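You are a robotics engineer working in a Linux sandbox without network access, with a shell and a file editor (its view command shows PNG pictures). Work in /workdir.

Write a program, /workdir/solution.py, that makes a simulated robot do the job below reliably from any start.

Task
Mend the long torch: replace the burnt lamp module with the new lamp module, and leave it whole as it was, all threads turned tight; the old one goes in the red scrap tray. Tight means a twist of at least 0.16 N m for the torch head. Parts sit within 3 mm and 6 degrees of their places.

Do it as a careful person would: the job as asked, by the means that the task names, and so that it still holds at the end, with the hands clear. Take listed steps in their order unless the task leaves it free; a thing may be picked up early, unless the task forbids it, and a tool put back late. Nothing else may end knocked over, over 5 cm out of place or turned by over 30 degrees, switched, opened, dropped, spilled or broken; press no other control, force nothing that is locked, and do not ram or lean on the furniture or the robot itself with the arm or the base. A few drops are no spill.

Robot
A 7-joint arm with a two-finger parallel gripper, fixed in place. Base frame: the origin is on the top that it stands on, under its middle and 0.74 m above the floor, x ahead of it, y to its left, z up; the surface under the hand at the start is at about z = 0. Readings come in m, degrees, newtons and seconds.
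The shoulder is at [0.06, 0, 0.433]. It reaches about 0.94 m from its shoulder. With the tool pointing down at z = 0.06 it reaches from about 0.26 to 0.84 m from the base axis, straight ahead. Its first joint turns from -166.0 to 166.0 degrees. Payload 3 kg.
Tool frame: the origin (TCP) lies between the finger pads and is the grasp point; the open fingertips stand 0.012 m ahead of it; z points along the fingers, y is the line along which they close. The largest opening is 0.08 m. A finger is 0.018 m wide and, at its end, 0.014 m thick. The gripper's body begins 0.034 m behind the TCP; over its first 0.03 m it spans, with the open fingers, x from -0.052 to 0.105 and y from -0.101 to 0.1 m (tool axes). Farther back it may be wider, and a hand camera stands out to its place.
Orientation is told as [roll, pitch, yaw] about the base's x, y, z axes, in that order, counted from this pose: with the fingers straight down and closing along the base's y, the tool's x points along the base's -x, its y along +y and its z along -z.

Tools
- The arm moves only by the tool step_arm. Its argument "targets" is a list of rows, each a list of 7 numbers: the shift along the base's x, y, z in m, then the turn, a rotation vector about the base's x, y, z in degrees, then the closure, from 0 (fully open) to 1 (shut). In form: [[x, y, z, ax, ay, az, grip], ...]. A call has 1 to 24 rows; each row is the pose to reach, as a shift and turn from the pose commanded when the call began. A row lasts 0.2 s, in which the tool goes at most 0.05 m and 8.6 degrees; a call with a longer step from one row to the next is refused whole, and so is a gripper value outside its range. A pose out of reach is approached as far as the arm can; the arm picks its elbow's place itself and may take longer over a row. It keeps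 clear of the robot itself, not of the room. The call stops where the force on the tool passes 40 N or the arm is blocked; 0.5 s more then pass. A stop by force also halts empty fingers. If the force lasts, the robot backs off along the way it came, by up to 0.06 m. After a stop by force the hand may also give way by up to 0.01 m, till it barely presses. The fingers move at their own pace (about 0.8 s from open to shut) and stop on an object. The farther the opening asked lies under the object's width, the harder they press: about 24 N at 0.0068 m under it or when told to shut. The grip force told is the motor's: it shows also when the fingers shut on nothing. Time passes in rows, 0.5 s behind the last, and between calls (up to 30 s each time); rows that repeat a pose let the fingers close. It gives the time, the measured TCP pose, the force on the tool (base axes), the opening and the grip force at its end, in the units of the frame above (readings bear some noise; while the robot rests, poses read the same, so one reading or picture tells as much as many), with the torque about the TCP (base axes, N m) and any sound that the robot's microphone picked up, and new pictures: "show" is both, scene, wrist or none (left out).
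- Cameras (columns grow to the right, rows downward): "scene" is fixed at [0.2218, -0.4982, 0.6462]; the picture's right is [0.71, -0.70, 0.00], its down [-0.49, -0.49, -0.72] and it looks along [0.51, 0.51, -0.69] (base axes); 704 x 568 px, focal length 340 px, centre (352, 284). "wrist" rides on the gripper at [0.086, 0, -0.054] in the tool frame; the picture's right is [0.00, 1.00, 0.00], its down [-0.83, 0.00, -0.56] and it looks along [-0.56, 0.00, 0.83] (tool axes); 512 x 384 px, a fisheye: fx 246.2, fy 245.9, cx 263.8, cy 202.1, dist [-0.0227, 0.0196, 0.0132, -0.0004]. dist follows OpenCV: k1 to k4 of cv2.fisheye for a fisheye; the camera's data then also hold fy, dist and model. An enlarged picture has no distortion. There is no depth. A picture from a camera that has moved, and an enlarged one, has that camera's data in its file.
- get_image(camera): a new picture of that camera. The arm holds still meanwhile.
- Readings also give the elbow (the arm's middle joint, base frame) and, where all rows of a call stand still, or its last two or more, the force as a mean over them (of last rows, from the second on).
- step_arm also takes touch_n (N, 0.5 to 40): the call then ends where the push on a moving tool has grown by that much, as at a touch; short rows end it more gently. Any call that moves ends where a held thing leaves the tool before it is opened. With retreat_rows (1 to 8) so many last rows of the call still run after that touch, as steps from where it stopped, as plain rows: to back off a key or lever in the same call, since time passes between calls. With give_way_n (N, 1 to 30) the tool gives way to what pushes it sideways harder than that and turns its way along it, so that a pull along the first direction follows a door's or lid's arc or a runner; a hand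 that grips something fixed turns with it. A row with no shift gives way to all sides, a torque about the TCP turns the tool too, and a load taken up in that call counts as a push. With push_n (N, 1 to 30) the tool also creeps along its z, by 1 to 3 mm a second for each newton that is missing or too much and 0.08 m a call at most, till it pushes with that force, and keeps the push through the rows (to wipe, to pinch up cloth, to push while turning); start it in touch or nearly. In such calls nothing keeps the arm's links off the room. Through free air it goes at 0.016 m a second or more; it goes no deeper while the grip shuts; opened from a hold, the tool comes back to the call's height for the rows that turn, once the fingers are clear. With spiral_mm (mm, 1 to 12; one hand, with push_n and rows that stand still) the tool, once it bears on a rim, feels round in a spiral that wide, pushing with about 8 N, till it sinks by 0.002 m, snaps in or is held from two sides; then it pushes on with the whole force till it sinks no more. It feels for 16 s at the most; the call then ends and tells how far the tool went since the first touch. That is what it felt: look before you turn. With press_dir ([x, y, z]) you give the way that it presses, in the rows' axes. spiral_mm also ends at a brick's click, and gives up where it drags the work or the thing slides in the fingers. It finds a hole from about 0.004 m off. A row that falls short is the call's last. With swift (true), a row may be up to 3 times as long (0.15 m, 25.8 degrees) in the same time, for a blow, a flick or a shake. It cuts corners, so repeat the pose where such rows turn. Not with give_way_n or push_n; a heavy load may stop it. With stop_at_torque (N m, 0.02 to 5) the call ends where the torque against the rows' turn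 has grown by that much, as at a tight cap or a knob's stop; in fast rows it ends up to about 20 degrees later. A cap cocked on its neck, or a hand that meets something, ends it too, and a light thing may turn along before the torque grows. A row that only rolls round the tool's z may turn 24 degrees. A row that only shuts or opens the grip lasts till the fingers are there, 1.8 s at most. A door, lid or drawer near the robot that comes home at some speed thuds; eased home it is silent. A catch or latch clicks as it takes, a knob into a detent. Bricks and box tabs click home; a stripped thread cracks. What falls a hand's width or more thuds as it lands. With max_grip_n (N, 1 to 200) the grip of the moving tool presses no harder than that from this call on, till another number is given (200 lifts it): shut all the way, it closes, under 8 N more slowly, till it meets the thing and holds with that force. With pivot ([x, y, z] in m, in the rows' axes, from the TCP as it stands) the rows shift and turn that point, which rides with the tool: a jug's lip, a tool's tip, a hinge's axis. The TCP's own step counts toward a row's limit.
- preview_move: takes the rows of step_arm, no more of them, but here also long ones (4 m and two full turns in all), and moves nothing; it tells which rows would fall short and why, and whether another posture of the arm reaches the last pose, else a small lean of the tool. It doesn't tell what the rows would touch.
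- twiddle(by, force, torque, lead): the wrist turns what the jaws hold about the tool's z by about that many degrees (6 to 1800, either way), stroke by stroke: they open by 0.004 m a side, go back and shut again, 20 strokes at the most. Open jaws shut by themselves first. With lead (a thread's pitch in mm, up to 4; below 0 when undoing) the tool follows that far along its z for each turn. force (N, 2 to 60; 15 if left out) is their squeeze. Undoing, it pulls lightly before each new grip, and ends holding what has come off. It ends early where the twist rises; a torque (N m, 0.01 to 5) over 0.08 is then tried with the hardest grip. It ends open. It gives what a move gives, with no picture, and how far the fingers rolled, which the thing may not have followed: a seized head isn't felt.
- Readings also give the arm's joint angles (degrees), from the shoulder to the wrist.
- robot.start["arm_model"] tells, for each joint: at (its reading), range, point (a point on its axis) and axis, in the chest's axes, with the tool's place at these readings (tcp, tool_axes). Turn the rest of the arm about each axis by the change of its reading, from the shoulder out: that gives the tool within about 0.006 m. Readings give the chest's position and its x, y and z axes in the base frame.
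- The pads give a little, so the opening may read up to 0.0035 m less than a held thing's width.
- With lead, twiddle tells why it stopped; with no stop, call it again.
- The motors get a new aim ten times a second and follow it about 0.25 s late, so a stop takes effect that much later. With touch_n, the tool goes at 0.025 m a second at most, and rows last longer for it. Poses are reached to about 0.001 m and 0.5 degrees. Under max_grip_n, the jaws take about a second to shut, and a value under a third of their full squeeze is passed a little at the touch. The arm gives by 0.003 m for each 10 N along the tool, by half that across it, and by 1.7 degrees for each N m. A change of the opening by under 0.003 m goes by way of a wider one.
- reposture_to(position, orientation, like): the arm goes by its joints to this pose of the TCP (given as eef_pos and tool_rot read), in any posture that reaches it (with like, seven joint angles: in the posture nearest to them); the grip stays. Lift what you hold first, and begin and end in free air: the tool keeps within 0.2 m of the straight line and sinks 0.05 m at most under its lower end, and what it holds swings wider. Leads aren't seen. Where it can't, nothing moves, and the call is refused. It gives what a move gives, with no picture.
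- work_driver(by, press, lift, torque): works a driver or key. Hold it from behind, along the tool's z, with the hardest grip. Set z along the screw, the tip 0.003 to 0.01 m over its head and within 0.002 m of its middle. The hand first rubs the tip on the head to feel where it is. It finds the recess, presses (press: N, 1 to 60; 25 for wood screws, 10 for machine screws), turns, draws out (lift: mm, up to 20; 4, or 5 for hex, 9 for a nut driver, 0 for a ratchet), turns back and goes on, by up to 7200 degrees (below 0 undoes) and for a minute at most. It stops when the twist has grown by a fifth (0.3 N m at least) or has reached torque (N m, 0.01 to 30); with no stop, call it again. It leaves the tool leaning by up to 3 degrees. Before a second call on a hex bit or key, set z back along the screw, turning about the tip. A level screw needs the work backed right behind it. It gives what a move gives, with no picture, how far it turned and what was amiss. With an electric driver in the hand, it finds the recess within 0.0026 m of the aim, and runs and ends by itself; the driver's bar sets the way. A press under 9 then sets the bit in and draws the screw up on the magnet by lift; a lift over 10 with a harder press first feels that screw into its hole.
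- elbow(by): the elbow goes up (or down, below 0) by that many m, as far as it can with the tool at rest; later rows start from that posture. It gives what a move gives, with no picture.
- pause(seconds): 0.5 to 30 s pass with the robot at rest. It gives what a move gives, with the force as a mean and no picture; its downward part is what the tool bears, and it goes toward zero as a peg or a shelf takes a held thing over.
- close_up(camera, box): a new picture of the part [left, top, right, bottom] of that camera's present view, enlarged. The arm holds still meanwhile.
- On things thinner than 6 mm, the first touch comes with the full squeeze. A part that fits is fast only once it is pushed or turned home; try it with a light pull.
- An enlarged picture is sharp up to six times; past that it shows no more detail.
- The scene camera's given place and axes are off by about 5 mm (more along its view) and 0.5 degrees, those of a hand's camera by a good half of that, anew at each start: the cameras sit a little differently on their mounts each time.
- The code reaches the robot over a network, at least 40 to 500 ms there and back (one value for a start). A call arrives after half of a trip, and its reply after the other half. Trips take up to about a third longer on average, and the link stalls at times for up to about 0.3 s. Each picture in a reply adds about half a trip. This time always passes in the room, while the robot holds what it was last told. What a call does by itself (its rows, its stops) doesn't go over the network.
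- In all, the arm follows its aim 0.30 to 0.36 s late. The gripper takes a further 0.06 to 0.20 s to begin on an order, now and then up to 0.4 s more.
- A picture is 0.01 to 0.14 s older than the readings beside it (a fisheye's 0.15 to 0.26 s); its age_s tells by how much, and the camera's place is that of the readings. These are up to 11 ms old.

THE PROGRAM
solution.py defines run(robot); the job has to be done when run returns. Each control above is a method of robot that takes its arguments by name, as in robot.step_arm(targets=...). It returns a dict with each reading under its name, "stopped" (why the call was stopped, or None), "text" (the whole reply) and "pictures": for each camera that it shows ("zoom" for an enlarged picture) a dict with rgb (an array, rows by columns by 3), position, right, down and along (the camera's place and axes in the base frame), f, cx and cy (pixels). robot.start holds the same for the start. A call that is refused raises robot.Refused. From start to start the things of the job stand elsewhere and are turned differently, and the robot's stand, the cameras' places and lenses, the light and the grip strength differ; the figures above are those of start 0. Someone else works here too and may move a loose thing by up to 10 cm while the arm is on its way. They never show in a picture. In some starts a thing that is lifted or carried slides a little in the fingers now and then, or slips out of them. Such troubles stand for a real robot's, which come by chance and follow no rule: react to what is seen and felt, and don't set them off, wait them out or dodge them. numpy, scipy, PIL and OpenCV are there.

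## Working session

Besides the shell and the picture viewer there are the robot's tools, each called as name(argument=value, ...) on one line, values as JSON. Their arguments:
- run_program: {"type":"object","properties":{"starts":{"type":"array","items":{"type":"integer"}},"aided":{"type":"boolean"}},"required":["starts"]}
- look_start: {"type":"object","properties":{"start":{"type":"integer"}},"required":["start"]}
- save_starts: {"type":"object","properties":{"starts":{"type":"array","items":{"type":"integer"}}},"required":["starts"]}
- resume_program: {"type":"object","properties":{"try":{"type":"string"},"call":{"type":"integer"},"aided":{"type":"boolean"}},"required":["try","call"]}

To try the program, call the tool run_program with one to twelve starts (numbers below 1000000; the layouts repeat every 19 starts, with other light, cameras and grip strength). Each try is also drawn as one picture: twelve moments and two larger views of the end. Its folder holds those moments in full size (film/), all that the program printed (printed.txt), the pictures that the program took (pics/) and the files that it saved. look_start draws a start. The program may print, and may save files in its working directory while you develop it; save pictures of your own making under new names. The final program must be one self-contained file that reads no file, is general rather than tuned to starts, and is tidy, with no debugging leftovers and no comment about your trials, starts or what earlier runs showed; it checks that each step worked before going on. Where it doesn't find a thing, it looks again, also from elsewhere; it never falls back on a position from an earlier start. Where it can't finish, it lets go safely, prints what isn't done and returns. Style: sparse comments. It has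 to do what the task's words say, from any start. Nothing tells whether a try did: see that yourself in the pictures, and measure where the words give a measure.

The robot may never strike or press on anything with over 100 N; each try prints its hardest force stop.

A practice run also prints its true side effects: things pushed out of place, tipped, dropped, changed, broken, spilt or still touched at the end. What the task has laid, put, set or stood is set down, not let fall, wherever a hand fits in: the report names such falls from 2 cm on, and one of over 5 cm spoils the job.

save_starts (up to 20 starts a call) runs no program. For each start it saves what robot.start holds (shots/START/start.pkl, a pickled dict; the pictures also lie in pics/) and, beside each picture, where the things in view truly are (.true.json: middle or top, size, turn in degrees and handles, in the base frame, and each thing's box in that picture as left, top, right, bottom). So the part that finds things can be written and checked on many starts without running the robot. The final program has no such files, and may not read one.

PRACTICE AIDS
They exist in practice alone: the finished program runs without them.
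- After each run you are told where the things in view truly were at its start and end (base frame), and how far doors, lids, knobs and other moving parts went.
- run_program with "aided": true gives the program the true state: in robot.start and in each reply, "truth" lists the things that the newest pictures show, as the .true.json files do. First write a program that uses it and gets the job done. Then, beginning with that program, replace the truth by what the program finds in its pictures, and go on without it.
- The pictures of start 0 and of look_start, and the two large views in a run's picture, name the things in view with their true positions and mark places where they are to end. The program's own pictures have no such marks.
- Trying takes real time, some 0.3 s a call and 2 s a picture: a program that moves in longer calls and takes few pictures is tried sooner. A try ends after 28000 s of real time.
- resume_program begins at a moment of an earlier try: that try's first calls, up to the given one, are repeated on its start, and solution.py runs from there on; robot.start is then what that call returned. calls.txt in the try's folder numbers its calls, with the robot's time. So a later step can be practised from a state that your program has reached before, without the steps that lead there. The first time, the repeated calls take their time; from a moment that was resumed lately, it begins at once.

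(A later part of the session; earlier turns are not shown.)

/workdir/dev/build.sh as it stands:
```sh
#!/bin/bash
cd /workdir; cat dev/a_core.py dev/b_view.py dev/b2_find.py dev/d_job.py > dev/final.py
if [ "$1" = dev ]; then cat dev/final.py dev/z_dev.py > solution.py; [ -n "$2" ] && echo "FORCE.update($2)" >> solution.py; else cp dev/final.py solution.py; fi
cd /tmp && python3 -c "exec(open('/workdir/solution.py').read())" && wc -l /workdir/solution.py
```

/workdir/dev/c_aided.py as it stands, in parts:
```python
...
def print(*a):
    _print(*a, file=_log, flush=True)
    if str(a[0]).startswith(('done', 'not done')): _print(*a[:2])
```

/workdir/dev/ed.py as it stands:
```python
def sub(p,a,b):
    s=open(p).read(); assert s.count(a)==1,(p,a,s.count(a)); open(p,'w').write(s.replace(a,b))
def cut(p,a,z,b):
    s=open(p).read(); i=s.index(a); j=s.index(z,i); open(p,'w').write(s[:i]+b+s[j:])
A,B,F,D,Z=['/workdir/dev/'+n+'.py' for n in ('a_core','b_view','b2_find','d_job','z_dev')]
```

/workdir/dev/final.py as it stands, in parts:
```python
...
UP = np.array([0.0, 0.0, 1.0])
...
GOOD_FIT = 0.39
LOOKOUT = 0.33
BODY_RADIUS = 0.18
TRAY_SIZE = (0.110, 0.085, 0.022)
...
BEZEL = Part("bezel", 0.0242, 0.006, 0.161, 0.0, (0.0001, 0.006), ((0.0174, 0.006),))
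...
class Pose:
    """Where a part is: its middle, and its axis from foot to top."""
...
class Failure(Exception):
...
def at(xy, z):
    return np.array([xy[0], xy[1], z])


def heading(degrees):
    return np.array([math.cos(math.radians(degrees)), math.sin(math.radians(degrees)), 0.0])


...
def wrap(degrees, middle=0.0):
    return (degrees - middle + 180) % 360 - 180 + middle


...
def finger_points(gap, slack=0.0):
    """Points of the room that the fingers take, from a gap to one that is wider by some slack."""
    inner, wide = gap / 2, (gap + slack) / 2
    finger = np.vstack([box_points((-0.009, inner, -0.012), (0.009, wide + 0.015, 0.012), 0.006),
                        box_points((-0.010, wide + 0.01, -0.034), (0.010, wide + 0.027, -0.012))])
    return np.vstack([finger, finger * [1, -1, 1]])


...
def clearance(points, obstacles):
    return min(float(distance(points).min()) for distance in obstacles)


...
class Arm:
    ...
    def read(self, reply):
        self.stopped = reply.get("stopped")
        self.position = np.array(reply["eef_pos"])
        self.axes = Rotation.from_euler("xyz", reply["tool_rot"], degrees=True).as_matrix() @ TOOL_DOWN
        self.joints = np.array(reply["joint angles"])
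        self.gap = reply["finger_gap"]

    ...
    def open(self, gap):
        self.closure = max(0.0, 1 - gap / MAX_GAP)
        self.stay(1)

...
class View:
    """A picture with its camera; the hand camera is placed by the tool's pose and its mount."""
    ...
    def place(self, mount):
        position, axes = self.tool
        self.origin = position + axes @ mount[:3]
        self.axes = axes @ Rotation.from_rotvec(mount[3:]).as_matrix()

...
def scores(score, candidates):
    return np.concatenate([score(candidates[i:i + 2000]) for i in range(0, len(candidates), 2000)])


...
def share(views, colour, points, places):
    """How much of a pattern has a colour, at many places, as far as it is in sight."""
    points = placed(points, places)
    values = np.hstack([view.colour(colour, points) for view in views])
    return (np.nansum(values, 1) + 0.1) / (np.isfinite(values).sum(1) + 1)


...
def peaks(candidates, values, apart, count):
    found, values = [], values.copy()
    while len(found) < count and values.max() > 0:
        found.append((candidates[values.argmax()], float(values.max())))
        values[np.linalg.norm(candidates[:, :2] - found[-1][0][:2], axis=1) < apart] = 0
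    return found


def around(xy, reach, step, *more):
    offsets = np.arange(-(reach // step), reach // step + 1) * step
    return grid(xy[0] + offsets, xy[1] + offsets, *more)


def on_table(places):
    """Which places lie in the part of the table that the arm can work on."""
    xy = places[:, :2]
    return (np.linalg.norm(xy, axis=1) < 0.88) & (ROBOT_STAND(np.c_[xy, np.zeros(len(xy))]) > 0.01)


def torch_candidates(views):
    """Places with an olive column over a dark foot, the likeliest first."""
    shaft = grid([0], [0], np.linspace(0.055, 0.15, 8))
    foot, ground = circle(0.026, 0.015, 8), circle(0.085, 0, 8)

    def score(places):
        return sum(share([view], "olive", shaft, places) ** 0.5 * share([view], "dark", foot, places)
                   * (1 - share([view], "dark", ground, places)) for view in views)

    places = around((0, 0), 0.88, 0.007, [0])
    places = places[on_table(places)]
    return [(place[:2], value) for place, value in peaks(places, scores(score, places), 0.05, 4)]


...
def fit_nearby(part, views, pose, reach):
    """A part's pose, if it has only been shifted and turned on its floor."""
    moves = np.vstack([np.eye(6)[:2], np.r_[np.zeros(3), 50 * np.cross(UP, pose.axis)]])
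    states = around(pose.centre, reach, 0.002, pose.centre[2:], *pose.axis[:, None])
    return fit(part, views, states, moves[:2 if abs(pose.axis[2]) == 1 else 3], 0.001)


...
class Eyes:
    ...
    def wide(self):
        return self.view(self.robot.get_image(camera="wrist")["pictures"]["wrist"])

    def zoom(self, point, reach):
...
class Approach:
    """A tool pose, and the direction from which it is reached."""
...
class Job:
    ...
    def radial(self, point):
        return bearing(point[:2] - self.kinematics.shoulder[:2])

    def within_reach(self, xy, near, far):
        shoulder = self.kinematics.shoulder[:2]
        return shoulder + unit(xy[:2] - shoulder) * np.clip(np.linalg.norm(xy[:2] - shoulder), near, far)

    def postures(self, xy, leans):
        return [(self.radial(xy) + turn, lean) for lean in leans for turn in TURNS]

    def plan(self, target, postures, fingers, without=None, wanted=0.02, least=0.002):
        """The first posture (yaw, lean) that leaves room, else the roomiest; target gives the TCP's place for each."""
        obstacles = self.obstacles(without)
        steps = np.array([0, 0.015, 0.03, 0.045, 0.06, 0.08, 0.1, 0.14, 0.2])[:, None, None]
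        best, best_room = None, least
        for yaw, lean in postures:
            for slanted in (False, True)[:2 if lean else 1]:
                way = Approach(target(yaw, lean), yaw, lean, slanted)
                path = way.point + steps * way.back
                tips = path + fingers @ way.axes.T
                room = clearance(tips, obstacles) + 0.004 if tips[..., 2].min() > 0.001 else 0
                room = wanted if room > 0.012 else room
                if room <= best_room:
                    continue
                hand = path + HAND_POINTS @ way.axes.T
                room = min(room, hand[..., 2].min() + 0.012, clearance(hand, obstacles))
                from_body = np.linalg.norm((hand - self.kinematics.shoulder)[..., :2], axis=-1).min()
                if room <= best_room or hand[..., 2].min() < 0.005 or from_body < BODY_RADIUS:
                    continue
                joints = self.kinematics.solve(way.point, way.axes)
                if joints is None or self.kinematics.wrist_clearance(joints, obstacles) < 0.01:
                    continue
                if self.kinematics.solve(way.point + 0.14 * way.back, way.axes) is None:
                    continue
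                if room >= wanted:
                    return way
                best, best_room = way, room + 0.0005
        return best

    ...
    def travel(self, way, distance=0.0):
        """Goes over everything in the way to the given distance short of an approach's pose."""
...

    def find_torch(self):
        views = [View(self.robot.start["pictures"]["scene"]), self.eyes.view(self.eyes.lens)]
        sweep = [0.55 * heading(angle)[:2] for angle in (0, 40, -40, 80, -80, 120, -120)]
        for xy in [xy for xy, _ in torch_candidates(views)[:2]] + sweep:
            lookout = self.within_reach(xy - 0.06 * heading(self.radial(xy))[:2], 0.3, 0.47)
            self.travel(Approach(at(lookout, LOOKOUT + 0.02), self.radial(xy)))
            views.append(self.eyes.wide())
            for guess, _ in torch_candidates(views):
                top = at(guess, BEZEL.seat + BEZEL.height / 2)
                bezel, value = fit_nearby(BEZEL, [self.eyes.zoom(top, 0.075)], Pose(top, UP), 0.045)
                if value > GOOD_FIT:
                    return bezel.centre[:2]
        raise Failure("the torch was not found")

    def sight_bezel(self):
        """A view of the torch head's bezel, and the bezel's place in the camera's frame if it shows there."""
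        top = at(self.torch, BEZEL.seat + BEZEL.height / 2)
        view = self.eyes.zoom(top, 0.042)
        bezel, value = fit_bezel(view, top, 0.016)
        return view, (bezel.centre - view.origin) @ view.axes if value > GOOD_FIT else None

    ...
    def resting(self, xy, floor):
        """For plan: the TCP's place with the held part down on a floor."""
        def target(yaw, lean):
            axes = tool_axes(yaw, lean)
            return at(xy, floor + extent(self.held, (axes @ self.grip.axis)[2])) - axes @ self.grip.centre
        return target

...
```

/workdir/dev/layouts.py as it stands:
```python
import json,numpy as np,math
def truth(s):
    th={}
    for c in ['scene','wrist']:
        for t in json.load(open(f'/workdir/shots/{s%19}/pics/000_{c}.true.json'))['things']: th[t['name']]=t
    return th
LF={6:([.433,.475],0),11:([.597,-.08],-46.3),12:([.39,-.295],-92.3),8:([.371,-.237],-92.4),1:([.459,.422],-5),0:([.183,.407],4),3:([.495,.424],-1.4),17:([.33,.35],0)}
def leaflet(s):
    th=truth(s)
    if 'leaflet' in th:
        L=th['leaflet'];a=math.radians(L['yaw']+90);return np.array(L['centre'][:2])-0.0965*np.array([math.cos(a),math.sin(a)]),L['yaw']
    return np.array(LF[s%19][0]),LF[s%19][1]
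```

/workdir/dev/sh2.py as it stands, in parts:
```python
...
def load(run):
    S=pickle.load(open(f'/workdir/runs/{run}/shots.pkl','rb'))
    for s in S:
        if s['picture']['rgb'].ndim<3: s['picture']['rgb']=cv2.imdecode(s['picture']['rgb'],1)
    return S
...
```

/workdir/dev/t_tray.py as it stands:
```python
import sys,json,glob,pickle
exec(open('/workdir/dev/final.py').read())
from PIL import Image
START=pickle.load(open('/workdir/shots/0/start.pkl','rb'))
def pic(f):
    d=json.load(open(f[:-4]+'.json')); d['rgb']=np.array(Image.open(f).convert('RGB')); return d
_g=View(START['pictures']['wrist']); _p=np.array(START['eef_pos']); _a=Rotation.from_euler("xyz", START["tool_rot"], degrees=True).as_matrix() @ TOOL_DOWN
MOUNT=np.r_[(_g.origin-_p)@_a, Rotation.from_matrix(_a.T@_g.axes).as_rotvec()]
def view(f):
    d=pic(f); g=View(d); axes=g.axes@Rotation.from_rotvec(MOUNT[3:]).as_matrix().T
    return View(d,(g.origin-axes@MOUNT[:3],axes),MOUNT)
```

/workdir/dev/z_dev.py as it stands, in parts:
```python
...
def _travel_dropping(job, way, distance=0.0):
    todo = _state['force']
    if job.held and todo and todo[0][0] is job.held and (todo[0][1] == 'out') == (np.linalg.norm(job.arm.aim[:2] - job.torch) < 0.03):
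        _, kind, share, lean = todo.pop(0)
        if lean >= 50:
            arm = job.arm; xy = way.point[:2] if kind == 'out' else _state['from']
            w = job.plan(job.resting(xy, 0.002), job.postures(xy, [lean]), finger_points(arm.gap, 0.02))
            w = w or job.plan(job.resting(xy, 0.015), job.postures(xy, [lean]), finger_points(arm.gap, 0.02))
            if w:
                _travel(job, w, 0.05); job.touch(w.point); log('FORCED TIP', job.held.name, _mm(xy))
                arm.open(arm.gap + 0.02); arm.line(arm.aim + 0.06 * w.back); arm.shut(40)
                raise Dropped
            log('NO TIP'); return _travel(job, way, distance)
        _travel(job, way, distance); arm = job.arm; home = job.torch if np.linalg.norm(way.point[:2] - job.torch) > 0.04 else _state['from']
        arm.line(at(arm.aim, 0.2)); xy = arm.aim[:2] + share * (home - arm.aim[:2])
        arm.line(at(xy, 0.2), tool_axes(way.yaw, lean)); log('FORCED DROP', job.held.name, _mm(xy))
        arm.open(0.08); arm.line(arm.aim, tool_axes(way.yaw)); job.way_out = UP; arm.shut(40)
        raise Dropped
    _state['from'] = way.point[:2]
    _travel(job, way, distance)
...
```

```bash
cd /workdir; python3 - <<'EOF'
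exec(open('/workdir/dev/ed.py').read())
cut(D,"    def find_torch(self):","    def sight_bezel",'''    def find_torch(self):
        """Looks at the likeliest places within an arm's length of the hand, and then all round."""
        here = self.arm.position[:2]
        views = [View(self.robot.start["pictures"]["scene"]), self.eyes.view(self.eyes.lens)]
        sweep = [0.48 * heading(self.radial(here) + turn)[:2] for turn in (0, 35, 70, -35, -70, -105, 105)]
        for xy in torch_candidates(views, here, 0.45)[:2] + sweep:
            lookout = self.within_reach(xy - 0.06 * heading(self.radial(xy))[:2], 0.3, 0.47)
            try:
                self.travel(Approach(at(lookout, LOOKOUT + 0.02), self.radial(xy)))
            except Failure:
                continue
            views.append(self.eyes.wide())
            for guess in torch_candidates(views, xy, 0.45):
                top = at(guess, BEZEL.seat + BEZEL.height / 2)
                bezel, value = fit_nearby(BEZEL, [self.eyes.zoom(top, 0.075)], Pose(top, UP), 0.045)
                if value > GOOD_FIT:
                    return bezel.centre[:2]
        raise Failure("the torch was not found")

''')
sub(D,'''within an arm's length of the hand, and''','''near the hand, and''')
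sub(F,'def torch_candidates(views):','def torch_candidates(views, near, reach):')
sub(F,'''    places = around((0, 0), 0.88, 0.007, [0])
    places = places[on_table(places)]
    return [(place[:2], value) for place, value in peaks(places, scores(score, places), 0.05, 4)]''',
'''    places = around(near, reach, 0.007, [0])
    places = places[on_table(places) & (np.linalg.norm(places[:, :2] - near, axis=1) < reach)]
    return [place[:2] for place, _ in peaks(places, scores(score, places), 0.05, 4)]''')
sub(D,'''                room = min(room, hand[..., 2].min() + 0.012, clearance(hand, obstacles))
                from_body = np.linalg.norm((hand - self.kinematics.shoulder)[..., :2], axis=-1).min()
                if room <= best_room or hand[..., 2].min() < 0.005 or from_body < BODY_RADIUS:
''','''                from_body = np.linalg.norm((hand - self.kinematics.shoulder)[..., :2], axis=-1).min() - BODY_RADIUS
                room = min(room, hand[..., 2].min() + 0.012, clearance(hand, obstacles), 0.4 * from_body)
                if room <= best_room or hand[..., 2].min() < 0.005:
''')
sub(A,'BODY_RADIUS = 0.18','BODY_RADIUS = 0.13')
sub(Z,'''        if lean >= 50:
            arm = job.arm; xy = way.point[:2] if kind == 'out' else _state['from']
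            w = job.plan(job.resting(xy, 0.002), job.postures(xy, [lean]), finger_points(arm.gap, 0.02))
            w = w or job.plan(job.resting(xy, 0.015), job.postures(xy, [lean]), finger_points(arm.gap, 0.02))
''','''        if lean >= 50:
            arm = job.arm; xy = way.point[:2] if kind == 'out' else _state['from']; P = job.postures(xy, [lean])
            if isinstance(share, tuple): xy = np.array(share[:2]); P = sorted(job.postures(xy, [lean]), key=lambda p: abs(wrap(p[0] - share[2])))
            w = job.plan(job.resting(xy, 0.002), P, finger_points(arm.gap, 0.02), wanted=0.004)
            w = w or job.plan(job.resting(xy, 0.015), P, finger_points(arm.gap, 0.02), wanted=0.004)
''')
EOF
grep -n "BODY_RADIUS" dev/[abd]*.py | cut -c1-150; dev/build.sh
cat > dev/t_first.py <<'EOF'
exec(open('/workdir/dev/t_tray.py').read()); exec(open('/workdir/dev/layouts.py').read())
import multiprocessing as mp, os
cv2.setNumThreads(1)
def one(a):
    s,R=a
    vs=[View(pic(R+'/pics/000_scene.png')),view(R+'/pics/000_wrist.png')]
    T=np.array(truth(s)['torch head']['centre'][:2]); here=vs[1].tool[0][:2]; c=torch_candidates(vs,here,0.45)
    return s,[round(float(np.linalg.norm(xy-T)),2) for xy in c], [xy.round(2).tolist() for xy in c[:2]], T.round(2), here.round(2)
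R={int(r.split('start')[1]):r for r in sorted(glob.glob('/workdir/runs/0*_start*'),reverse=True) if os.path.exists(r+'/pics/000_scene.png') and 'resume' not in r}
R={s:r for s,r in R.items() if os.path.exists(r+'/calls.txt') and open(r+'/calls.txt').readline().startswith('1 ')}
R.update({s:f'/workdir/shots/{s}' for s in range(19)})
with mp.Pool(2) as p: O=p.map(one,sorted(R.items()))
print(len(O))
for o in O:
    if o[1][0]>0.06: print(o)
EOF
python3 dev/t_first.py
```

```text
dev/a_core.py:20:BODY_RADIUS = 0.13
dev/d_job.py:87:                from_body = np.linalg.norm((hand - self.kinematics.shoulder)[..., :2], axis=-1).min() - BODY_RADIUS
1548 /workdir/solution.py
116
(14, [0.14, 0.06, 0.02, 0.13], [[0.21, 0.25], [0.28, 0.3]], array([0.33, 0.32]), array([0.48, 0.28]))
(16, [0.34, 0.29, 0.01, 0.54], [[0.46, -0.1], [0.47, -0.2]], array([ 0.22, -0.33]), array([ 0.38, -0.25]))
(124, [0.53, 0.54, 0.49, 0.06], [[0.43, -0.17], [0.49, -0.16]], array([0.23, 0.32]), array([0.5 , 0.24]))
(2003, [0.21, 0.02, 0.19, 0.2], [[0.42, -0.36], [0.22, -0.3]], array([ 0.22, -0.28]), array([ 0.3 , -0.38]))
```

```bash
cd /workdir; dev/build.sh dev "{4011:[(HEAD,'out',(0.275,-0.008,36),58)], 40:[(REFLECTOR,'out',(0.25,0.03,20),58)], 59:[(HEAD,'out',(0.26,0.04,-30),58)], 78:[(NEW_LAMP,'in',(0.245,0.0,50),58)]}"
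```

```text
1661 /workdir/solution.py
```

run_program(starts=[4009,4011,40,59,78,124], aided=true)

```text
start 4009: the program ran to its end; ended at 465 s after 261 calls; force stops 0; side effects: none; picture: runs/032_start4009/film.png
truly, at the start (base frame, m): lamp module middle [0.461, 0.285, 0.012], turned 2.0 degrees; reflector middle [0.284, 0.32, 0.146], turned 0.0 degrees; torch head middle [0.284, 0.32, 0.14], turned 0.0 degrees; burnt lamp module middle [0.284, 0.32, 0.128], turned 0.0 degrees; scrap tray top [0.478, 0.396, 0.004], turned 51.0 degrees; long torch body middle [0.284, 0.32, 0.066], turned 0.0 degrees
truly, at the end (base frame, m): lamp module middle [0.284, 0.32, 0.128], turned 31.0 degrees; reflector middle [0.283, 0.32, 0.146], turned 8.0 degrees; torch head middle [0.284, 0.32, 0.14], turned 61.0 degrees; burnt lamp module middle [0.477, 0.393, 0.016], turned 27.0 degrees; scrap tray top [0.478, 0.396, 0.004], turned 51.0 degrees; long torch body middle [0.284, 0.32, 0.066], turned -4.0 degrees; leaflet middle [0.16, 0.484, 0.133], turned 6.0 degrees; red scrap tray middle [0.478, 0.396, 0.011], turned 51.0 degrees
The torch is mended.

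start 4011: the program ran to its end; ended at 553 s after 306 calls; force stops 0; side effects: none; picture: runs/032_start4011/film.png
truly, at the start (base frame, m): lamp module middle [0.415, 0.313, 0.012], turned 168.0 degrees; reflector middle [0.284, 0.22, 0.146], turned 0.0 degrees; torch head middle [0.284, 0.22, 0.14], turned 0.0 degrees; burnt lamp module middle [0.284, 0.22, 0.128], turned 0.0 degrees; scrap tray top [0.51, 0.281, 0.004], turned -7.0 degrees; long torch body middle [0.284, 0.22, 0.066], turned 0.0 degrees; red scrap tray middle [0.51, 0.281, 0.011], turned -7.0 degrees; leaflet middle [0.272, 0.462, 0.133], turned -3.0 degrees
truly, at the end (base frame, m): lamp module middle [0.284, 0.22, 0.128], turned -55.0 degrees; reflector middle [0.284, 0.22, 0.146], turned 12.0 degrees; torch head middle [0.284, 0.22, 0.14], turned -157.0 degrees; burnt lamp module middle [0.507, 0.277, 0.016], turned -12.0 degrees; scrap tray top [0.51, 0.281, 0.004], turned -7.0 degrees; long torch body middle [0.284, 0.22, 0.066], turned -3.0 degrees; leaflet middle [0.272, 0.462, 0.133], turned -3.0 degrees; red scrap tray middle [0.51, 0.281, 0.011], turned -7.0 degrees
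The torch head has slipped out of the fingers; looking for it.
The torch is mended.

start 40: the program ran to its end; ended at 701 s after 302 calls; force stops 0; side effects: none; picture: runs/032_start40/film.png
truly, at the start (base frame, m): lamp module middle [0.415, 0.313, 0.012], turned 168.0 degrees; reflector middle [0.284, 0.22, 0.146], turned 0.0 degrees; torch head middle [0.284, 0.22, 0.14], turned 0.0 degrees; burnt lamp module middle [0.284, 0.22, 0.128], turned 0.0 degrees; scrap tray top [0.51, 0.281, 0.004], turned -7.0 degrees; red scrap tray middle [0.51, 0.281, 0.011], turned -7.0 degrees; long torch body middle [0.284, 0.22, 0.066], turned 0.0 degrees; leaflet middle [0.272, 0.462, 0.133], turned -3.0 degrees
truly, at the end (base frame, m): lamp module middle [0.284, 0.22, 0.128], turned 148.0 degrees; reflector middle [0.285, 0.22, 0.146], turned 12.0 degrees; torch head middle [0.284, 0.22, 0.14], turned -11.0 degrees; burnt lamp module middle [0.506, 0.279, 0.016], turned -9.0 degrees; scrap tray top [0.51, 0.281, 0.004], turned -7.0 degrees; long torch body middle [0.284, 0.22, 0.066], turned -4.0 degrees; leaflet middle [0.272, 0.462, 0.133], turned -3.0 degrees; red scrap tray middle [0.51, 0.281, 0.011], turned -7.0 degrees
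The new lamp module has slipped out of the fingers; looking for it.
The torch is mended.

start 59: the program ran to its end; ended at 574 s after 299 calls; force stops 0; side effects: none; picture: runs/032_start59/film.png
truly, at the start (base frame, m): lamp module middle [0.415, 0.313, 0.012], turned 168.0 degrees; reflector middle [0.284, 0.22, 0.146], turned 0.0 degrees; torch head middle [0.284, 0.22, 0.14], turned 0.0 degrees; burnt lamp module middle [0.284, 0.22, 0.128], turned 0.0 degrees; scrap tray top [0.51, 0.281, 0.004], turned -7.0 degrees; leaflet middle [0.272, 0.462, 0.133], turned -3.0 degrees; yellow collar bit middle [-0.164, 0.325, 0.033], turned 0.0 degrees; long torch body middle [0.284, 0.22, 0.066], turned 0.0 degrees; purple collar bit middle [-0.19, 0.325, 0.033], turned 0.0 degrees
truly, at the end (base frame, m): lamp module middle [0.285, 0.22, 0.128], turned -56.0 degrees; reflector middle [0.285, 0.219, 0.146], turned 12.0 degrees; torch head middle [0.284, 0.22, 0.14], turned 23.0 degrees; burnt lamp module middle [0.507, 0.277, 0.016], turned -9.0 degrees; scrap tray top [0.51, 0.281, 0.004], turned -7.0 degrees; long torch body middle [0.284, 0.22, 0.066], turned -4.0 degrees; leaflet middle [0.272, 0.462, 0.133], turned -3.0 degrees; red scrap tray middle [0.51, 0.281, 0.011], turned -7.0 degrees
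The torch head has slipped out of the fingers; looking for it.
The torch is mended.

start 78: the program ran to its end; ended at 572 s after 316 calls; force stops 0; side effects: none; picture: runs/032_start78/film.png
truly, at the start (base frame, m): lamp module middle [0.415, 0.313, 0.012], turned 168.0 degrees; reflector middle [0.284, 0.22, 0.146], turned 0.0 degrees; torch head middle [0.284, 0.22, 0.14], turned 0.0 degrees; burnt lamp module middle [0.284, 0.22, 0.128], turned 0.0 degrees; scrap tray top [0.51, 0.281, 0.004], turned -7.0 degrees; long torch body middle [0.284, 0.22, 0.066], turned 0.0 degrees; red scrap tray middle [0.51, 0.281, 0.011], turned -7.0 degrees; leaflet middle [0.272, 0.462, 0.133], turned -3.0 degrees
truly, at the end (base frame, m): lamp module middle [0.284, 0.22, 0.128], turned -63.0 degrees; reflector middle [0.285, 0.219, 0.146], turned 9.0 degrees; torch head middle [0.284, 0.22, 0.14], turned -13.0 degrees; burnt lamp module middle [0.505, 0.28, 0.016], turned -16.0 degrees; scrap tray top [0.51, 0.281, 0.004], turned -7.0 degrees; long torch body middle [0.284, 0.22, 0.066], turned -3.0 degrees; leaflet middle [0.272, 0.462, 0.133], turned -3.0 degrees; red scrap tray middle [0.51, 0.281, 0.011], turned -7.0 degrees
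The new lamp module has slipped out of the fingers; looking for it.
The torch is mended.

start 124: the program ran to its end; ended at 448 s after 260 calls; force stops 0; side effects: none; picture: runs/032_start124/film.png
truly, at the start (base frame, m): lamp module middle [0.282, 0.387, 0.012], turned 12.0 degrees; torch head middle [0.234, 0.32, 0.14], turned 0.0 degrees; scrap tray top [0.466, 0.297, 0.004], turned -154.0 degrees; red scrap tray middle [0.466, 0.297, 0.011], turned -154.0 degrees; long torch body middle [0.234, 0.32, 0.066], turned 0.0 degrees
truly, at the end (base frame, m): lamp module middle [0.234, 0.319, 0.128], turned 8.0 degrees; reflector middle [0.234, 0.319, 0.146], turned 15.0 degrees; torch head middle [0.234, 0.32, 0.14], turned -11.0 degrees; burnt lamp module middle [0.464, 0.297, 0.016], turned -1.0 degrees; scrap tray top [0.466, 0.297, 0.004], turned -154.0 degrees; long torch body middle [0.234, 0.32, 0.066], turned -4.0 degrees; leaflet middle [0.276, 0.561, 0.133], turned -4.0 degrees; red scrap tray middle [0.466, 0.297, 0.011], turned -154.0 degrees
The torch is mended.
```

```bash
cd /workdir; for s in 4011 40 59 78; do echo == $s; grep -E "FORCED|NO TIP|SEARCH|FOUND|grasp|set down|REFUSED|stop:|sound|inspected|Trace" runs/032_start$s/log.txt | cut -c1-190; done
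```

```text
== 4011
56s   inspected True [415.0, 312.9, 11.4] tilt 0 dir 0 true [0.415, 0.313, 0.012] tilt 0 yaw 168.0
135s REFUSED reposture_to it found no way there; nothing moved
156s FORCED TIP torch head [275.0, -8.0]
164s SEARCH torch head [280.2, -4.4, 104.0]
213s   inspected True [292.7, -6.2, 24.3] tilt 90 dir 38 true [0.293, -0.006, 0.024] tilt 90 yaw -52.0
213s FOUND torch head [292.7, -6.2, 24.3] tilt 90 dir 38 true [0.293, -0.006, 0.024] tilt 90 yaw -52.0
213s grasp torch head turn 220 lean -25 slanted False gap 0.073
237s REFUSED reposture_to it found no way there; nothing moved
256s    stop: stopped in row 8: the force on the tool changed by as much as was asked; the commanded pos [-0.2, 0.3, -0.4]
259s set down True [364.1, 81.4] lean 45
259s grasp reflector turn 30 lean 0.0 slanted False gap 0.061
294s    stop: stopped in row 7: the force on the tool changed by as much as was asked; the commanded pos [0.0, 0.3, 1.0]
297s set down True [213.4, 304.2] lean 0
297s grasp burnt lamp module turn 30 lean 0.0 slanted False gap 0.042
327s    stop: stopped in row 7: the force on the tool changed by as much as was asked; the commanded pos [0.0, -0.7, -0.5]
330s set down True [507.6, 276.9] lean 0
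330s grasp new lamp module turn -95 lean 20 slanted False gap 0.042
376s    stop: stopped in row 8: the force on the tool changed by as much as was asked; the commanded pos [0.0, 1.1, 0.8]
381s grasp reflector turn 30 lean 0 slanted False gap 0.061
413s    stop: stopped in row 9: the force on the tool changed by as much as was asked; the commanded pos [0.5, -0.5, 1.5]
418s grasp torch head turn 30 lean 0 slanted False gap 0.073
456s    stop: stopped in row 4: the force on the tool changed by as much as was asked; the commanded pos [1.3, 0.3, -4.7]
519s    stop: stopped in row 24: the torque grew by the amount asked; the commanded pose is now the meas [0.3, 0.1, 0.4]
== 40
70s   inspected True [415.0, 313.0, 11.4] tilt 0 dir 0 true [0.415, 0.313, 0.012] tilt 0 yaw 168.0
181s    stop: stopped in row 6: the force on the tool changed by as much as was asked; the commanded pos [-0.1, -0.8, -0.2]
185s set down True [351.6, 102.9] lean 0
185s grasp reflector turn 30 lean 0.0 slanted False gap 0.061
215s NO TIP
234s    stop: stopped in row 7: the force on the tool changed by as much as was asked; the commanded pos [0.4, -0.1, 0.4]
239s set down True [213.4, 304.1] lean 0
239s grasp burnt lamp module turn 30 lean 0.0 slanted False gap 0.042
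274s    stop: stopped in row 6: the force on the tool changed by as much as was asked; the commanded pos [0.8, -0.6, -0.3]
278s set down True [505.3, 279.8] lean 0
278s grasp new lamp module turn -95 lean 20 slanted False gap 0.042
316s   inspected False None true [0.355, 0.31, 0.012] tilt 0 yaw 159.0
316s SEARCH new lamp module [415.0, 313.0, 11.4]
361s   inspected True [354.7, 310.6, 11.4] tilt 0 dir 0 true [0.355, 0.31, 0.012] tilt 0 yaw 159.0
361s FOUND new lamp module [354.7, 310.6, 11.4] tilt 0 dir 0 true [0.355, 0.31, 0.012] tilt 0 yaw 159.0
361s grasp new lamp module turn 40 lean 0 slanted False gap 0.042
392s    stop: stopped in row 1: the held thing left the tool; the commanded pose is now the measured one [0.3, -0.4, 0.9]
394s SEARCH new lamp module [355.0, 310.3, 70.2]
437s   inspected True [361.6, 303.5, 11.4] tilt 0 dir 0 true [0.362, 0.304, 0.012] tilt 0 yaw 145.0
437s FOUND new lamp module [361.6, 303.5, 11.4] tilt 0 dir 0 true [0.362, 0.304, 0.012] tilt 0 yaw 145.0
437s grasp new lamp module turn 35 lean 0 slanted False gap 0.042
482s    stop: stopped in row 9: the force on the tool changed by as much as was asked; the commanded pos [0.3, -0.2, 2.0]
487s grasp reflector turn 30 lean 0 slanted False gap 0.061
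522s    stop: stopped in row 7: the force on the tool changed by as much as was asked; the commanded pos [-0.9, 1.1, -1.2]
547s grasp torch head turn 45 lean 0 slanted False gap 0.073
591s    stop: stopped in row 4: the force on the tool changed by as much as was asked; the commanded pos [0.1, -0.7, -2.8]
664s    stop: stopped in row 24: the torque grew by the amount asked; the commanded pose is now the meas [-0.4, 0.1, 1.6]
== 59
58s   inspected True [414.7, 312.5, 11.4] tilt 0 dir 0 true [0.415, 0.313, 0.012] tilt 0 yaw 168.0
139s REFUSED reposture_to it found no way there; nothing moved
162s FORCED TIP torch head [260.0, 40.0]
170s SEARCH torch head [266.7, 36.2, 104.4]
219s   inspected True [273.7, 34.3, 24.3] tilt 90 dir -28 true [0.273, 0.034, 0.025] tilt 90 yaw -118.0
219s FOUND torch head [273.7, 34.3, 24.3] tilt 90 dir -28 true [0.273, 0.034, 0.025] tilt 90 yaw -118.0
219s grasp torch head turn -37 lean 45 slanted False gap 0.073
246s REFUSED reposture_to it found no way there; nothing moved
264s    stop: stopped in row 7: the force on the tool changed by as much as was asked; the commanded pos [0.6, -0.3, 0.4]
267s set down True [351.6, 103.0] lean -25
267s grasp reflector turn 30 lean 0.0 slanted False gap 0.061
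303s    stop: stopped in row 7: the force on the tool changed by as much as was asked; the commanded pos [-0.8, -0.7, -0.5]
307s set down True [213.4, 304.2] lean -0
307s grasp burnt lamp module turn 30 lean 0.0 slanted False gap 0.042
338s    stop: stopped in row 6: the force on the tool changed by as much as was asked; the commanded pos [1.2, -0.3, 0.1]
341s set down True [508.3, 276.9] lean 0
341s grasp new lamp module turn -95 lean 20 slanted False gap 0.042
388s    stop: stopped in row 8: the force on the tool changed by as much as was asked; the commanded pos [0.1, 0.2, 0.2]
392s grasp reflector turn 30 lean 0 slanted False gap 0.061
423s    stop: stopped in row 10: the force on the tool changed by as much as was asked; the commanded po [-0.5, 0.8, -0.4]
428s grasp torch head turn 20 lean 10 slanted False gap 0.073
466s    stop: stopped in row 24: the force on the tool changed by as much as was asked; the commanded po [0.8, 0.6, -0.8]
549s    stop: stopped in row 24: the torque grew by the amount asked; the commanded pose is now the meas [-0.3, 1.1, 1.9]
== 78
52s   inspected True [415.3, 312.5, 11.4] tilt 0 dir 0 true [0.415, 0.313, 0.012] tilt 0 yaw 168.0
140s    stop: stopped in row 6: the force on the tool changed by as much as was asked; the commanded pos [0.1, -0.1, -0.5]
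144s set down True [351.6, 103.0] lean 0
144s grasp reflector turn 30 lean 0.0 slanted False gap 0.061
174s    stop: stopped in row 7: the force on the tool changed by as much as was asked; the commanded pos [-0.3, 0.1, 1.0]
178s set down True [213.4, 304.2] lean -0
178s grasp burnt lamp module turn 30 lean 0.0 slanted False gap 0.042
204s    stop: stopped in row 4: the force on the tool changed by as much as was asked; the commanded pos [0.1, 0.0, 0.8]
208s set down True [505.4, 279.9] lean 0
208s grasp new lamp module turn 85 lean -18 slanted False gap 0.042
252s FORCED TIP new lamp module [245.0, 0.0]
260s SEARCH new lamp module [255.5, -4.0, 92.9]
294s   inspected False None true [0.25, -0.002, 0.013] tilt 90 yaw 70.0
314s   inspected True [249.1, -1.3, 12.8] tilt 90 dir -19 true [0.25, -0.002, 0.013] tilt 90 yaw 70.0
314s FOUND new lamp module [249.1, -1.3, 12.8] tilt 90 dir -19 true [0.25, -0.002, 0.013] tilt 90 yaw 70.0
314s grasp new lamp module turn 161 lean -18 slanted True gap 0.042
357s    stop: stopped in row 7: the force on the tool changed by as much as was asked; the commanded pos [0.2, -1.1, 0.2]
360s set down True [509.3, 89.9] lean 45
360s grasp new lamp module turn 30 lean 0 slanted False gap 0.042
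392s    stop: stopped in row 8: the force on the tool changed by as much as was asked; the commanded pos [0.6, -0.4, 3.7]
396s grasp reflector turn 30 lean 0 slanted False gap 0.061
425s    stop: stopped in row 9: the force on the tool changed by as much as was asked; the commanded pos [0.5, -0.4, -0.3]
429s grasp torch head turn 45 lean 0 slanted False gap 0.073
462s    stop: stopped in row 24: the force on the tool changed by as much as was asked; the commanded po [0.0, 0.6, -1.7]
540s    stop: stopped in row 24: the torque grew by the amount asked; the commanded pose is now the meas [-0.5, 0.5, -0.4]
```

```bash
cd /workdir; dev/build.sh dev "{4011:[(HEAD,'out',(0.236,-0.024,36),58)], 97:[(HEAD,'out',(0.232,0.02,0),58)], 116:[(REFLECTOR,'out',(0.245,-0.02,10),56)], 135:[(HEAD,'out',(0.25,0.06,70),58)]}"
```

```text
1661 /workdir/solution.py
```

run_program(starts=[4011,97,116,135], aided=true)

```text
start 4011: the program ran to its end; ended at 538 s after 299 calls; force stops 0; side effects: none; picture: runs/033_start4011/film.png
truly, at the start (base frame, m): lamp module middle [0.415, 0.313, 0.012], turned 168.0 degrees; reflector middle [0.284, 0.22, 0.146], turned 0.0 degrees; torch head middle [0.284, 0.22, 0.14], turned 0.0 degrees; burnt lamp module middle [0.284, 0.22, 0.128], turned 0.0 degrees; scrap tray top [0.51, 0.281, 0.004], turned -7.0 degrees; long torch body middle [0.284, 0.22, 0.066], turned 0.0 degrees; red scrap tray middle [0.51, 0.281, 0.011], turned -7.0 degrees; leaflet middle [0.272, 0.462, 0.133], turned -3.0 degrees
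truly, at the end (base frame, m): lamp module middle [0.284, 0.22, 0.128], turned -55.0 degrees; reflector middle [0.285, 0.22, 0.146], turned 11.0 degrees; torch head middle [0.284, 0.22, 0.14], turned 7.0 degrees; burnt lamp module middle [0.508, 0.277, 0.016], turned -14.0 degrees; scrap tray top [0.51, 0.281, 0.004], turned -7.0 degrees; long torch body middle [0.284, 0.22, 0.066], turned -4.0 degrees; leaflet middle [0.272, 0.462, 0.133], turned -3.0 degrees; red scrap tray middle [0.51, 0.281, 0.011], turned -7.0 degrees
The torch head has slipped out of the fingers; looking for it.
The torch is mended.

start 97: the program ran to its end; ended at 695 s after 393 calls; force stops 0; side effects: none; picture: runs/033_start97/film.png
truly, at the start (base frame, m): lamp module middle [0.415, 0.313, 0.012], turned 168.0 degrees; reflector middle [0.284, 0.22, 0.146], turned 0.0 degrees; torch head middle [0.284, 0.22, 0.14], turned 0.0 degrees; scrap tray top [0.51, 0.281, 0.004], turned -7.0 degrees
truly, at the end (base frame, m): lamp module middle [0.284, 0.219, 0.128], turned 48.0 degrees; reflector middle [0.284, 0.219, 0.146], turned 10.0 degrees; torch head middle [0.284, 0.22, 0.14], turned 175.0 degrees; burnt lamp module middle [0.509, 0.278, 0.016], turned -10.0 degrees; scrap tray top [0.511, 0.28, 0.004], turned -7.0 degrees; long torch body middle [0.284, 0.22, 0.066], turned -4.0 degrees; leaflet middle [0.272, 0.462, 0.133], turned -3.0 degrees; red scrap tray middle [0.511, 0.28, 0.011], turned -7.0 degrees
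The torch head has slipped out of the fingers; looking for it.
The new lamp module has slipped out of the fingers; looking for it.
The torch is mended.

start 116: the program ran to its end; ended at 790 s after 383 calls; force stops 0; side effects: none; picture: runs/033_start116/film.png
truly, at the start (base frame, m): lamp module middle [0.415, 0.313, 0.012], turned 168.0 degrees; reflector middle [0.284, 0.22, 0.146], turned 0.0 degrees; torch head middle [0.284, 0.22, 0.14], turned 0.0 degrees; burnt lamp module middle [0.284, 0.22, 0.128], turned 0.0 degrees; scrap tray top [0.51, 0.281, 0.004], turned -7.0 degrees; leaflet middle [0.272, 0.462, 0.133], turned -3.0 degrees; long torch body middle [0.284, 0.22, 0.066], turned 0.0 degrees; yellow collar bit middle [-0.164, 0.325, 0.033], turned 0.0 degrees; purple collar bit middle [-0.19, 0.325, 0.033], turned 0.0 degrees; ten millimetre socket middle [-0.175, 0.255, 0.014], turned 0.0 degrees
truly, at the end (base frame, m): lamp module middle [0.415, 0.313, 0.012], turned 168.0 degrees; reflector middle [0.165, -0.035, 0.014], turned -76.0 degrees; torch head middle [0.352, 0.103, 0.028], turned -37.0 degrees; burnt lamp module middle [0.284, 0.22, 0.128], turned 4.0 degrees; scrap tray top [0.51, 0.281, 0.004], turned -7.0 degrees; long torch body middle [0.284, 0.22, 0.066], turned 3.0 degrees; red scrap tray middle [0.51, 0.281, 0.011], turned -7.0 degrees; leaflet middle [0.272, 0.462, 0.133], turned -3.0 degrees
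The reflector has slipped out of the fingers; looking for it.
Stopped, because the reflector was not found. Not done: taking the torch apart; scrapping the burnt lamp module; putting the torch together with the new lamp module; tightening the torch head.

start 135: the program ran to its end; ended at 597 s after 330 calls; force stops 0; side effects: none; picture: runs/033_start135/film.png
truly, at the start (base frame, m): lamp module middle [0.415, 0.313, 0.012], turned 168.0 degrees; reflector middle [0.284, 0.22, 0.146], turned 0.0 degrees; torch head middle [0.284, 0.22, 0.14], turned 0.0 degrees; burnt lamp module middle [0.284, 0.22, 0.128], turned 0.0 degrees; scrap tray top [0.51, 0.281, 0.004], turned -7.0 degrees; leaflet middle [0.272, 0.462, 0.133], turned -3.0 degrees; long torch body middle [0.284, 0.22, 0.066], turned 0.0 degrees; red scrap tray middle [0.51, 0.281, 0.011], turned -7.0 degrees
truly, at the end (base frame, m): lamp module middle [0.284, 0.219, 0.128], turned -52.0 degrees; reflector middle [0.284, 0.219, 0.146], turned 14.0 degrees; torch head middle [0.284, 0.22, 0.14], turned -176.0 degrees; burnt lamp module middle [0.507, 0.279, 0.016], turned -9.0 degrees; scrap tray top [0.51, 0.281, 0.004], turned -7.0 degrees; long torch body middle [0.284, 0.22, 0.066], turned -3.0 degrees; leaflet middle [0.272, 0.462, 0.133], turned -3.0 degrees; red scrap tray middle [0.51, 0.281, 0.011], turned -7.0 degrees
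The torch head has slipped out of the fingers; looking for it.
The torch is mended.
```

```bash
cd /workdir; for s in 4011 97 116 135; do echo == $s; grep -E "FORCED|NO TIP|SEARCH|FOUND|grasp|set down|REFUSED|sound|inspected|Trace" runs/033_start$s/log.txt | cut -c1-170; done; tail -3 solution.py | cut -c1-200
```

```text
== 4011
56s   inspected True [414.6, 312.6, 11.4] tilt 0 dir 0 true [0.415, 0.313, 0.012] tilt 0 yaw 168.0
135s REFUSED reposture_to it found no way there; nothing moved
155s FORCED TIP torch head [236.0, -24.0]
163s SEARCH torch head [240.3, -20.7, 104.0]
197s   inspected True [253.8, -23.0, 24.3] tilt 90 dir 38 true [0.254, -0.023, 0.024] tilt 90 yaw -52.0
197s FOUND torch head [253.8, -23.0, 24.3] tilt 90 dir 38 true [0.254, -0.023, 0.024] tilt 90 yaw -52.0
197s grasp torch head turn 45 lean 45 slanted False gap 0.073
224s REFUSED reposture_to it found no way there; nothing moved
244s set down True [351.6, 103.1] lean -25
244s grasp reflector turn 30 lean 0.0 slanted False gap 0.061
284s set down True [213.4, 304.3] lean 0
284s grasp burnt lamp module turn 30 lean 0.0 slanted False gap 0.042
316s set down True [508.3, 277.0] lean 0
316s grasp new lamp module turn -95 lean 20 slanted False gap 0.042
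364s grasp reflector turn 30 lean 0 slanted False gap 0.061
402s grasp torch head turn 50 lean 10 slanted False gap 0.073
== 97
53s   inspected True [415.3, 312.8, 11.4] tilt 0 dir 0 true [0.415, 0.313, 0.012] tilt 0 yaw 168.0
130s REFUSED reposture_to it found no way there; nothing moved
151s FORCED TIP torch head [232.0, 20.0]
158s SEARCH torch head [237.6, 19.3, 102.4]
191s   inspected True [243.9, 22.2, 24.3] tilt 90 dir 2 true [0.244, 0.022, 0.025] tilt 90 yaw -88.0
191s FOUND torch head [243.9, 22.2, 24.3] tilt 90 dir 2 true [0.244, 0.022, 0.025] tilt 90 yaw -88.0
191s grasp torch head turn 175 lean -25 slanted True gap 0.073
244s set down True [364.0, 81.4] lean 45
244s grasp reflector turn 30 lean 0.0 slanted False gap 0.061
277s set down True [213.3, 304.2] lean 0
277s grasp burnt lamp module turn 30 lean 0.0 slanted False gap 0.042
307s set down True [508.2, 277.7] lean 0
307s grasp new lamp module turn -95 lean 20 slanted False gap 0.042
341s SEARCH new lamp module [414.2, 311.9, 71.7]
374s   inspected False None true [0.441, 0.325, 0.013] tilt 90 yaw 116.0
397s   inspected True [439.6, 324.2, 12.8] tilt 90 dir 26 true [0.441, 0.325, 0.013] tilt 90 yaw 116.0
397s FOUND new lamp module [439.6, 324.2, 12.8] tilt 90 dir 26 true [0.441, 0.325, 0.013] tilt 90 yaw 116.0
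397s grasp new lamp module turn 88 lean 0 slanted False gap 0.038
456s   inspected True [537.5, 141.0, 12.8] tilt 90 dir -44 true [0.538, 0.14, 0.013] tilt 90 yaw 46.0
456s set down True [528.3, 131.0] lean 0
456s grasp new lamp module turn 120 lean -25 slanted False gap 0.042
494s set down True [528.3, 131.0] lean 45
494s grasp new lamp module turn 30 lean 0 slanted False gap 0.042
529s grasp reflector turn 30 lean 0 slanted False gap 0.061
564s grasp torch head turn 30 lean 0 slanted False gap 0.073
== 116
63s   inspected True [414.7, 312.4, 11.4] tilt 0 dir 0 true [0.415, 0.313, 0.012] tilt 0 yaw 168.0
165s set down True [351.6, 103.0] lean -0
165s grasp reflector turn 30 lean 0.0 slanted False gap 0.061
204s FORCED TIP reflector [245.0, -20.0]
213s SEARCH reflector [246.1, -18.7, 87.7]
250s   inspected True [222.5, -19.4, 14.0] tilt 0 dir 0 true [0.222, -0.02, 0.014] tilt 0 yaw -83.0
250s FOUND reflector [222.5, -19.4, 14.0] tilt 0 dir 0 true [0.222, -0.02, 0.014] tilt 0 yaw -83.0
250s grasp reflector turn 175 lean -25 slanted True gap 0.048
317s   inspected False None true [0.165, -0.035, 0.014] tilt 0 yaw -76.0
317s SEARCH reflector [222.5, -19.4, 14.0]
356s   inspected False None true [0.165, -0.035, 0.014] tilt 0 yaw -76.0
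373s   inspected False None true [0.165, -0.035, 0.014] tilt 0 yaw -76.0
391s   inspected False None true [0.165, -0.035, 0.014] tilt 0 yaw -76.0
409s   inspected False None true [0.165, -0.035, 0.014] tilt 0 yaw -76.0
449s   inspected False None true [0.165, -0.035, 0.014] tilt 0 yaw -76.0
468s   inspected False None true [0.165, -0.035, 0.014] tilt 0 yaw -76.0
485s   inspected False None true [0.165, -0.035, 0.014] tilt 0 yaw -76.0
522s   inspected False None true [0.165, -0.035, 0.014] tilt 0 yaw -76.0
539s   inspected False None true [0.165, -0.035, 0.014] tilt 0 yaw -76.0
557s   inspected False None true [0.165, -0.035, 0.014] tilt 0 yaw -76.0
611s   inspected False None true [0.165, -0.035, 0.014] tilt 0 yaw -76.0
628s   inspected False None true [0.165, -0.035, 0.014] tilt 0 yaw -76.0
647s   inspected False None true [0.165, -0.035, 0.014] tilt 0 yaw -76.0
682s   inspected False None true [0.165, -0.035, 0.014] tilt 0 yaw -76.0
696s   inspected False None true [0.165, -0.035, 0.014] tilt 0 yaw -76.0
711s   inspected False None true [0.165, -0.035, 0.014] tilt 0 yaw -76.0
750s   inspected False None true [0.165, -0.035, 0.014] tilt 0 yaw -76.0
768s   inspected False None true [0.165, -0.035, 0.014] tilt 0 yaw -76.0
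784s   inspected False None true [0.165, -0.035, 0.014] tilt 0 yaw -76.0
== 135
54s   inspected True [415.0, 312.9, 11.4] tilt 0 dir 0 true [0.415, 0.313, 0.012] tilt 0 yaw 168.0
131s REFUSED reposture_to it found no way there; nothing moved
151s FORCED TIP torch head [250.0, 60.0]
158s SEARCH torch head [256.1, 62.9, 101.9]
205s   inspected True [263.5, 65.8, 24.3] tilt 90 dir 24 true [0.264, 0.066, 0.025] tilt 90 yaw -67.0
205s FOUND torch head [263.5, 65.8, 24.3] tilt 90 dir 24 true [0.264, 0.066, 0.025] tilt 90 yaw -67.0
205s grasp torch head turn 186 lean -25 slanted False gap 0.073
231s REFUSED reposture_to it found no way there; nothing moved
252s set down True [422.7, 139.9] lean 45
252s grasp reflector turn 30 lean 0.0 slanted False gap 0.061
290s set down True [213.4, 304.1] lean 0
290s grasp burnt lamp module turn 30 lean 0.0 slanted False gap 0.042
321s set down True [506.9, 279.1] lean 0
321s grasp new lamp module turn -95 lean 20 slanted False gap 0.042
366s grasp reflector turn 30 lean 0 slanted False gap 0.061
418s grasp torch head turn 30 lean 0 slanted False gap 0.073
438s   inspected False None true [0.388, 0.067, 0.028] tilt 0 yaw 133.0
438s SEARCH torch head [429.8, 147.4, 27.5]
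469s   inspected True [387.7, 67.5, 27.5] tilt 0 dir 0 true [0.388, 0.067, 0.028] tilt 0 yaw 133.0
469s FOUND torch head [387.7, 67.5, 27.5] tilt 0 dir 0 true [0.388, 0.067, 0.028] tilt 0 yaw 133.0
469s grasp torch head turn 30 lean 0 slanted False gap 0.073
    except Exception: log(traceback.format_exc()); print(traceback.format_exc()[-600:])
    finally: pickle.dump(_state['shots'], open('shots.pkl', 'wb')); log('cpu', round(time.process_time()))
FORCE.update({4011:[(HEAD,'out',(0.236,-0.024,36),58)], 97:[(HEAD,'out',(0.232,0.02,0),58)], 116:[(REFLECTOR,'out',(0.245,-0.02,10),56)], 135:[(HEAD,'out',(0.25,0.06,70),58)]})
```

```bash
cd /workdir; awk '$1+0>=204 && $1+0<=360' runs/033_start116/log.txt | cut -c1-200 | grep -v "free #"; awk '$2+0>=245 && $2+0<=320' runs/033_start116/calls.txt; cat dev/sh2.py
```

```text
204s FORCED TIP reflector [245.0, -20.0]
213s SEARCH reflector [246.1, -18.7, 87.7]
229s   tray #22 ([508.4, 277.6], '173') [0.51, 0.281, 0.004]
229s   guesses #22 [[223.6, -17.2], [534.1, -222.7], [478.5, 300.1]] true [0.222, -0.02, 0.014] tilt 0 yaw -83.0
250s     marks 0.39 [222.5, -19.4, 14.0] tilt 0 dir 0
250s     marks -0.02 [222.5, -19.4, 14.0] tilt 180 dir -180
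250s   inspected True [222.5, -19.4, 14.0] tilt 0 dir 0 true [0.222, -0.02, 0.014] tilt 0 yaw -83.0
250s FOUND reflector [222.5, -19.4, 14.0] tilt 0 dir 0 true [0.222, -0.02, 0.014] tilt 0 yaw -83.0
250s grasp reflector turn 175 lean -25 slanted True gap 0.048
294s   nearby #26 reflector [207.2, -5.6, 14.0] tilt 0 dir 0 q 0.13 true [0.165, -0.035, 0.014] tilt 0 yaw -76.0
317s   inspected False None true [0.165, -0.035, 0.014] tilt 0 yaw -76.0
317s SEARCH reflector [222.5, -19.4, 14.0]
336s   tray #32 ([508.4, 278.4], '-7') [0.51, 0.281, 0.004]
336s   guesses #32 [[470.7, 290.4], [478.5, 300.8], [533.7, 287.4]] true [0.165, -0.035, 0.014] tilt 0 yaw -76.0
356s   inspected False None true [0.165, -0.035, 0.014] tilt 0 yaw -76.0
118 245.3 s step_arm
119 248.9 s reposture_to
120 250.4 s step_arm
121 250.8 s close_up
122 281.6 s step_arm
123 288.2 s reposture_to
124 290.8 s step_arm
125 292.9 s step_arm
126 294.5 s step_arm
127 294.8 s close_up
128 297.5 s step_arm
129 299.6 s step_arm
130 301.4 s reposture_to
131 302.9 s step_arm
132 303.2 s close_up
133 304.7 s step_arm
134 308.4 s reposture_to
135 309.9 s step_arm
136 310.2 s close_up
137 311.7 s step_arm
138 315.3 s reposture_to
139 316.8 s step_arm
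140 317.1 s close_up
import sys, pickle, cv2, numpy as np
sys.path.insert(0,'/workdir/dev')
def load(run):
    S=pickle.load(open(f'/workdir/runs/{run}/shots.pkl','rb'))
    for s in S:
        if s['picture']['rgb'].ndim<3: s['picture']['rgb']=cv2.imdecode(s['picture']['rgb'],1)
    return S
def sheet(ims,labels,out,cols=4,h=380):
    tiles=[]
    for im,l in zip(ims,labels):
        im=np.ascontiguousarray(np.clip(im,0,255).astype(np.uint8)); k=h/im.shape[0]
        im=cv2.resize(im,None,fx=k,fy=k,interpolation=cv2.INTER_AREA if k<1 else cv2.INTER_CUBIC)
        cv2.putText(im,l,(4,16),0,0.5,(255,255,0),1); tiles.append(im)
    w=max(t.shape[1] for t in tiles); rows=-(-len(tiles)//cols)
    o=np.zeros((rows*h,cols*w,3),np.uint8)
    for i,t in enumerate(tiles): o[i//cols*h:i//cols*h+t.shape[0],i%cols*w:i%cols*w+t.shape[1]]=t[:h]
    cv2.imwrite(out,o[...,::-1])
if __name__=='__main__':
    ims=[];ls=[]
    for a in sys.argv[3:]:
        run,idx=a.split(':'); S=load(run)
        for i in idx.split(','): ims.append(S[int(i)]['picture']['rgb']); ls.append(f"{run[-7:]} #{i} {S[int(i)]['tag']} {ims[-1].shape[1]}")
    sheet(ims,ls,'/workdir/v/s.png',int(sys.argv[1]),int(sys.argv[2]))
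```

```bash
cd /workdir; python3 dev/sh2.py 3 380 033_start116:20,21,25,26,27,30; python3 - <<'EOF'
import pickle
S=pickle.load(open('/workdir/runs/033_start116/shots.pkl','rb'))
for i in (25,26,27): print(i,S[i]['time'],S[i]['tool'][0].round(3),S[i]['tool'][1][:,2].round(2))
EOF
```

```text
25 250.4 [0.346 0.072 0.309] [ 0. -0. -1.]
26 294.5 [ 0.248 -0.025  0.075] [-0.41  0.09 -0.91]
27 302.9 [0.346 0.073 0.31 ] [-0. -0. -1.]
```

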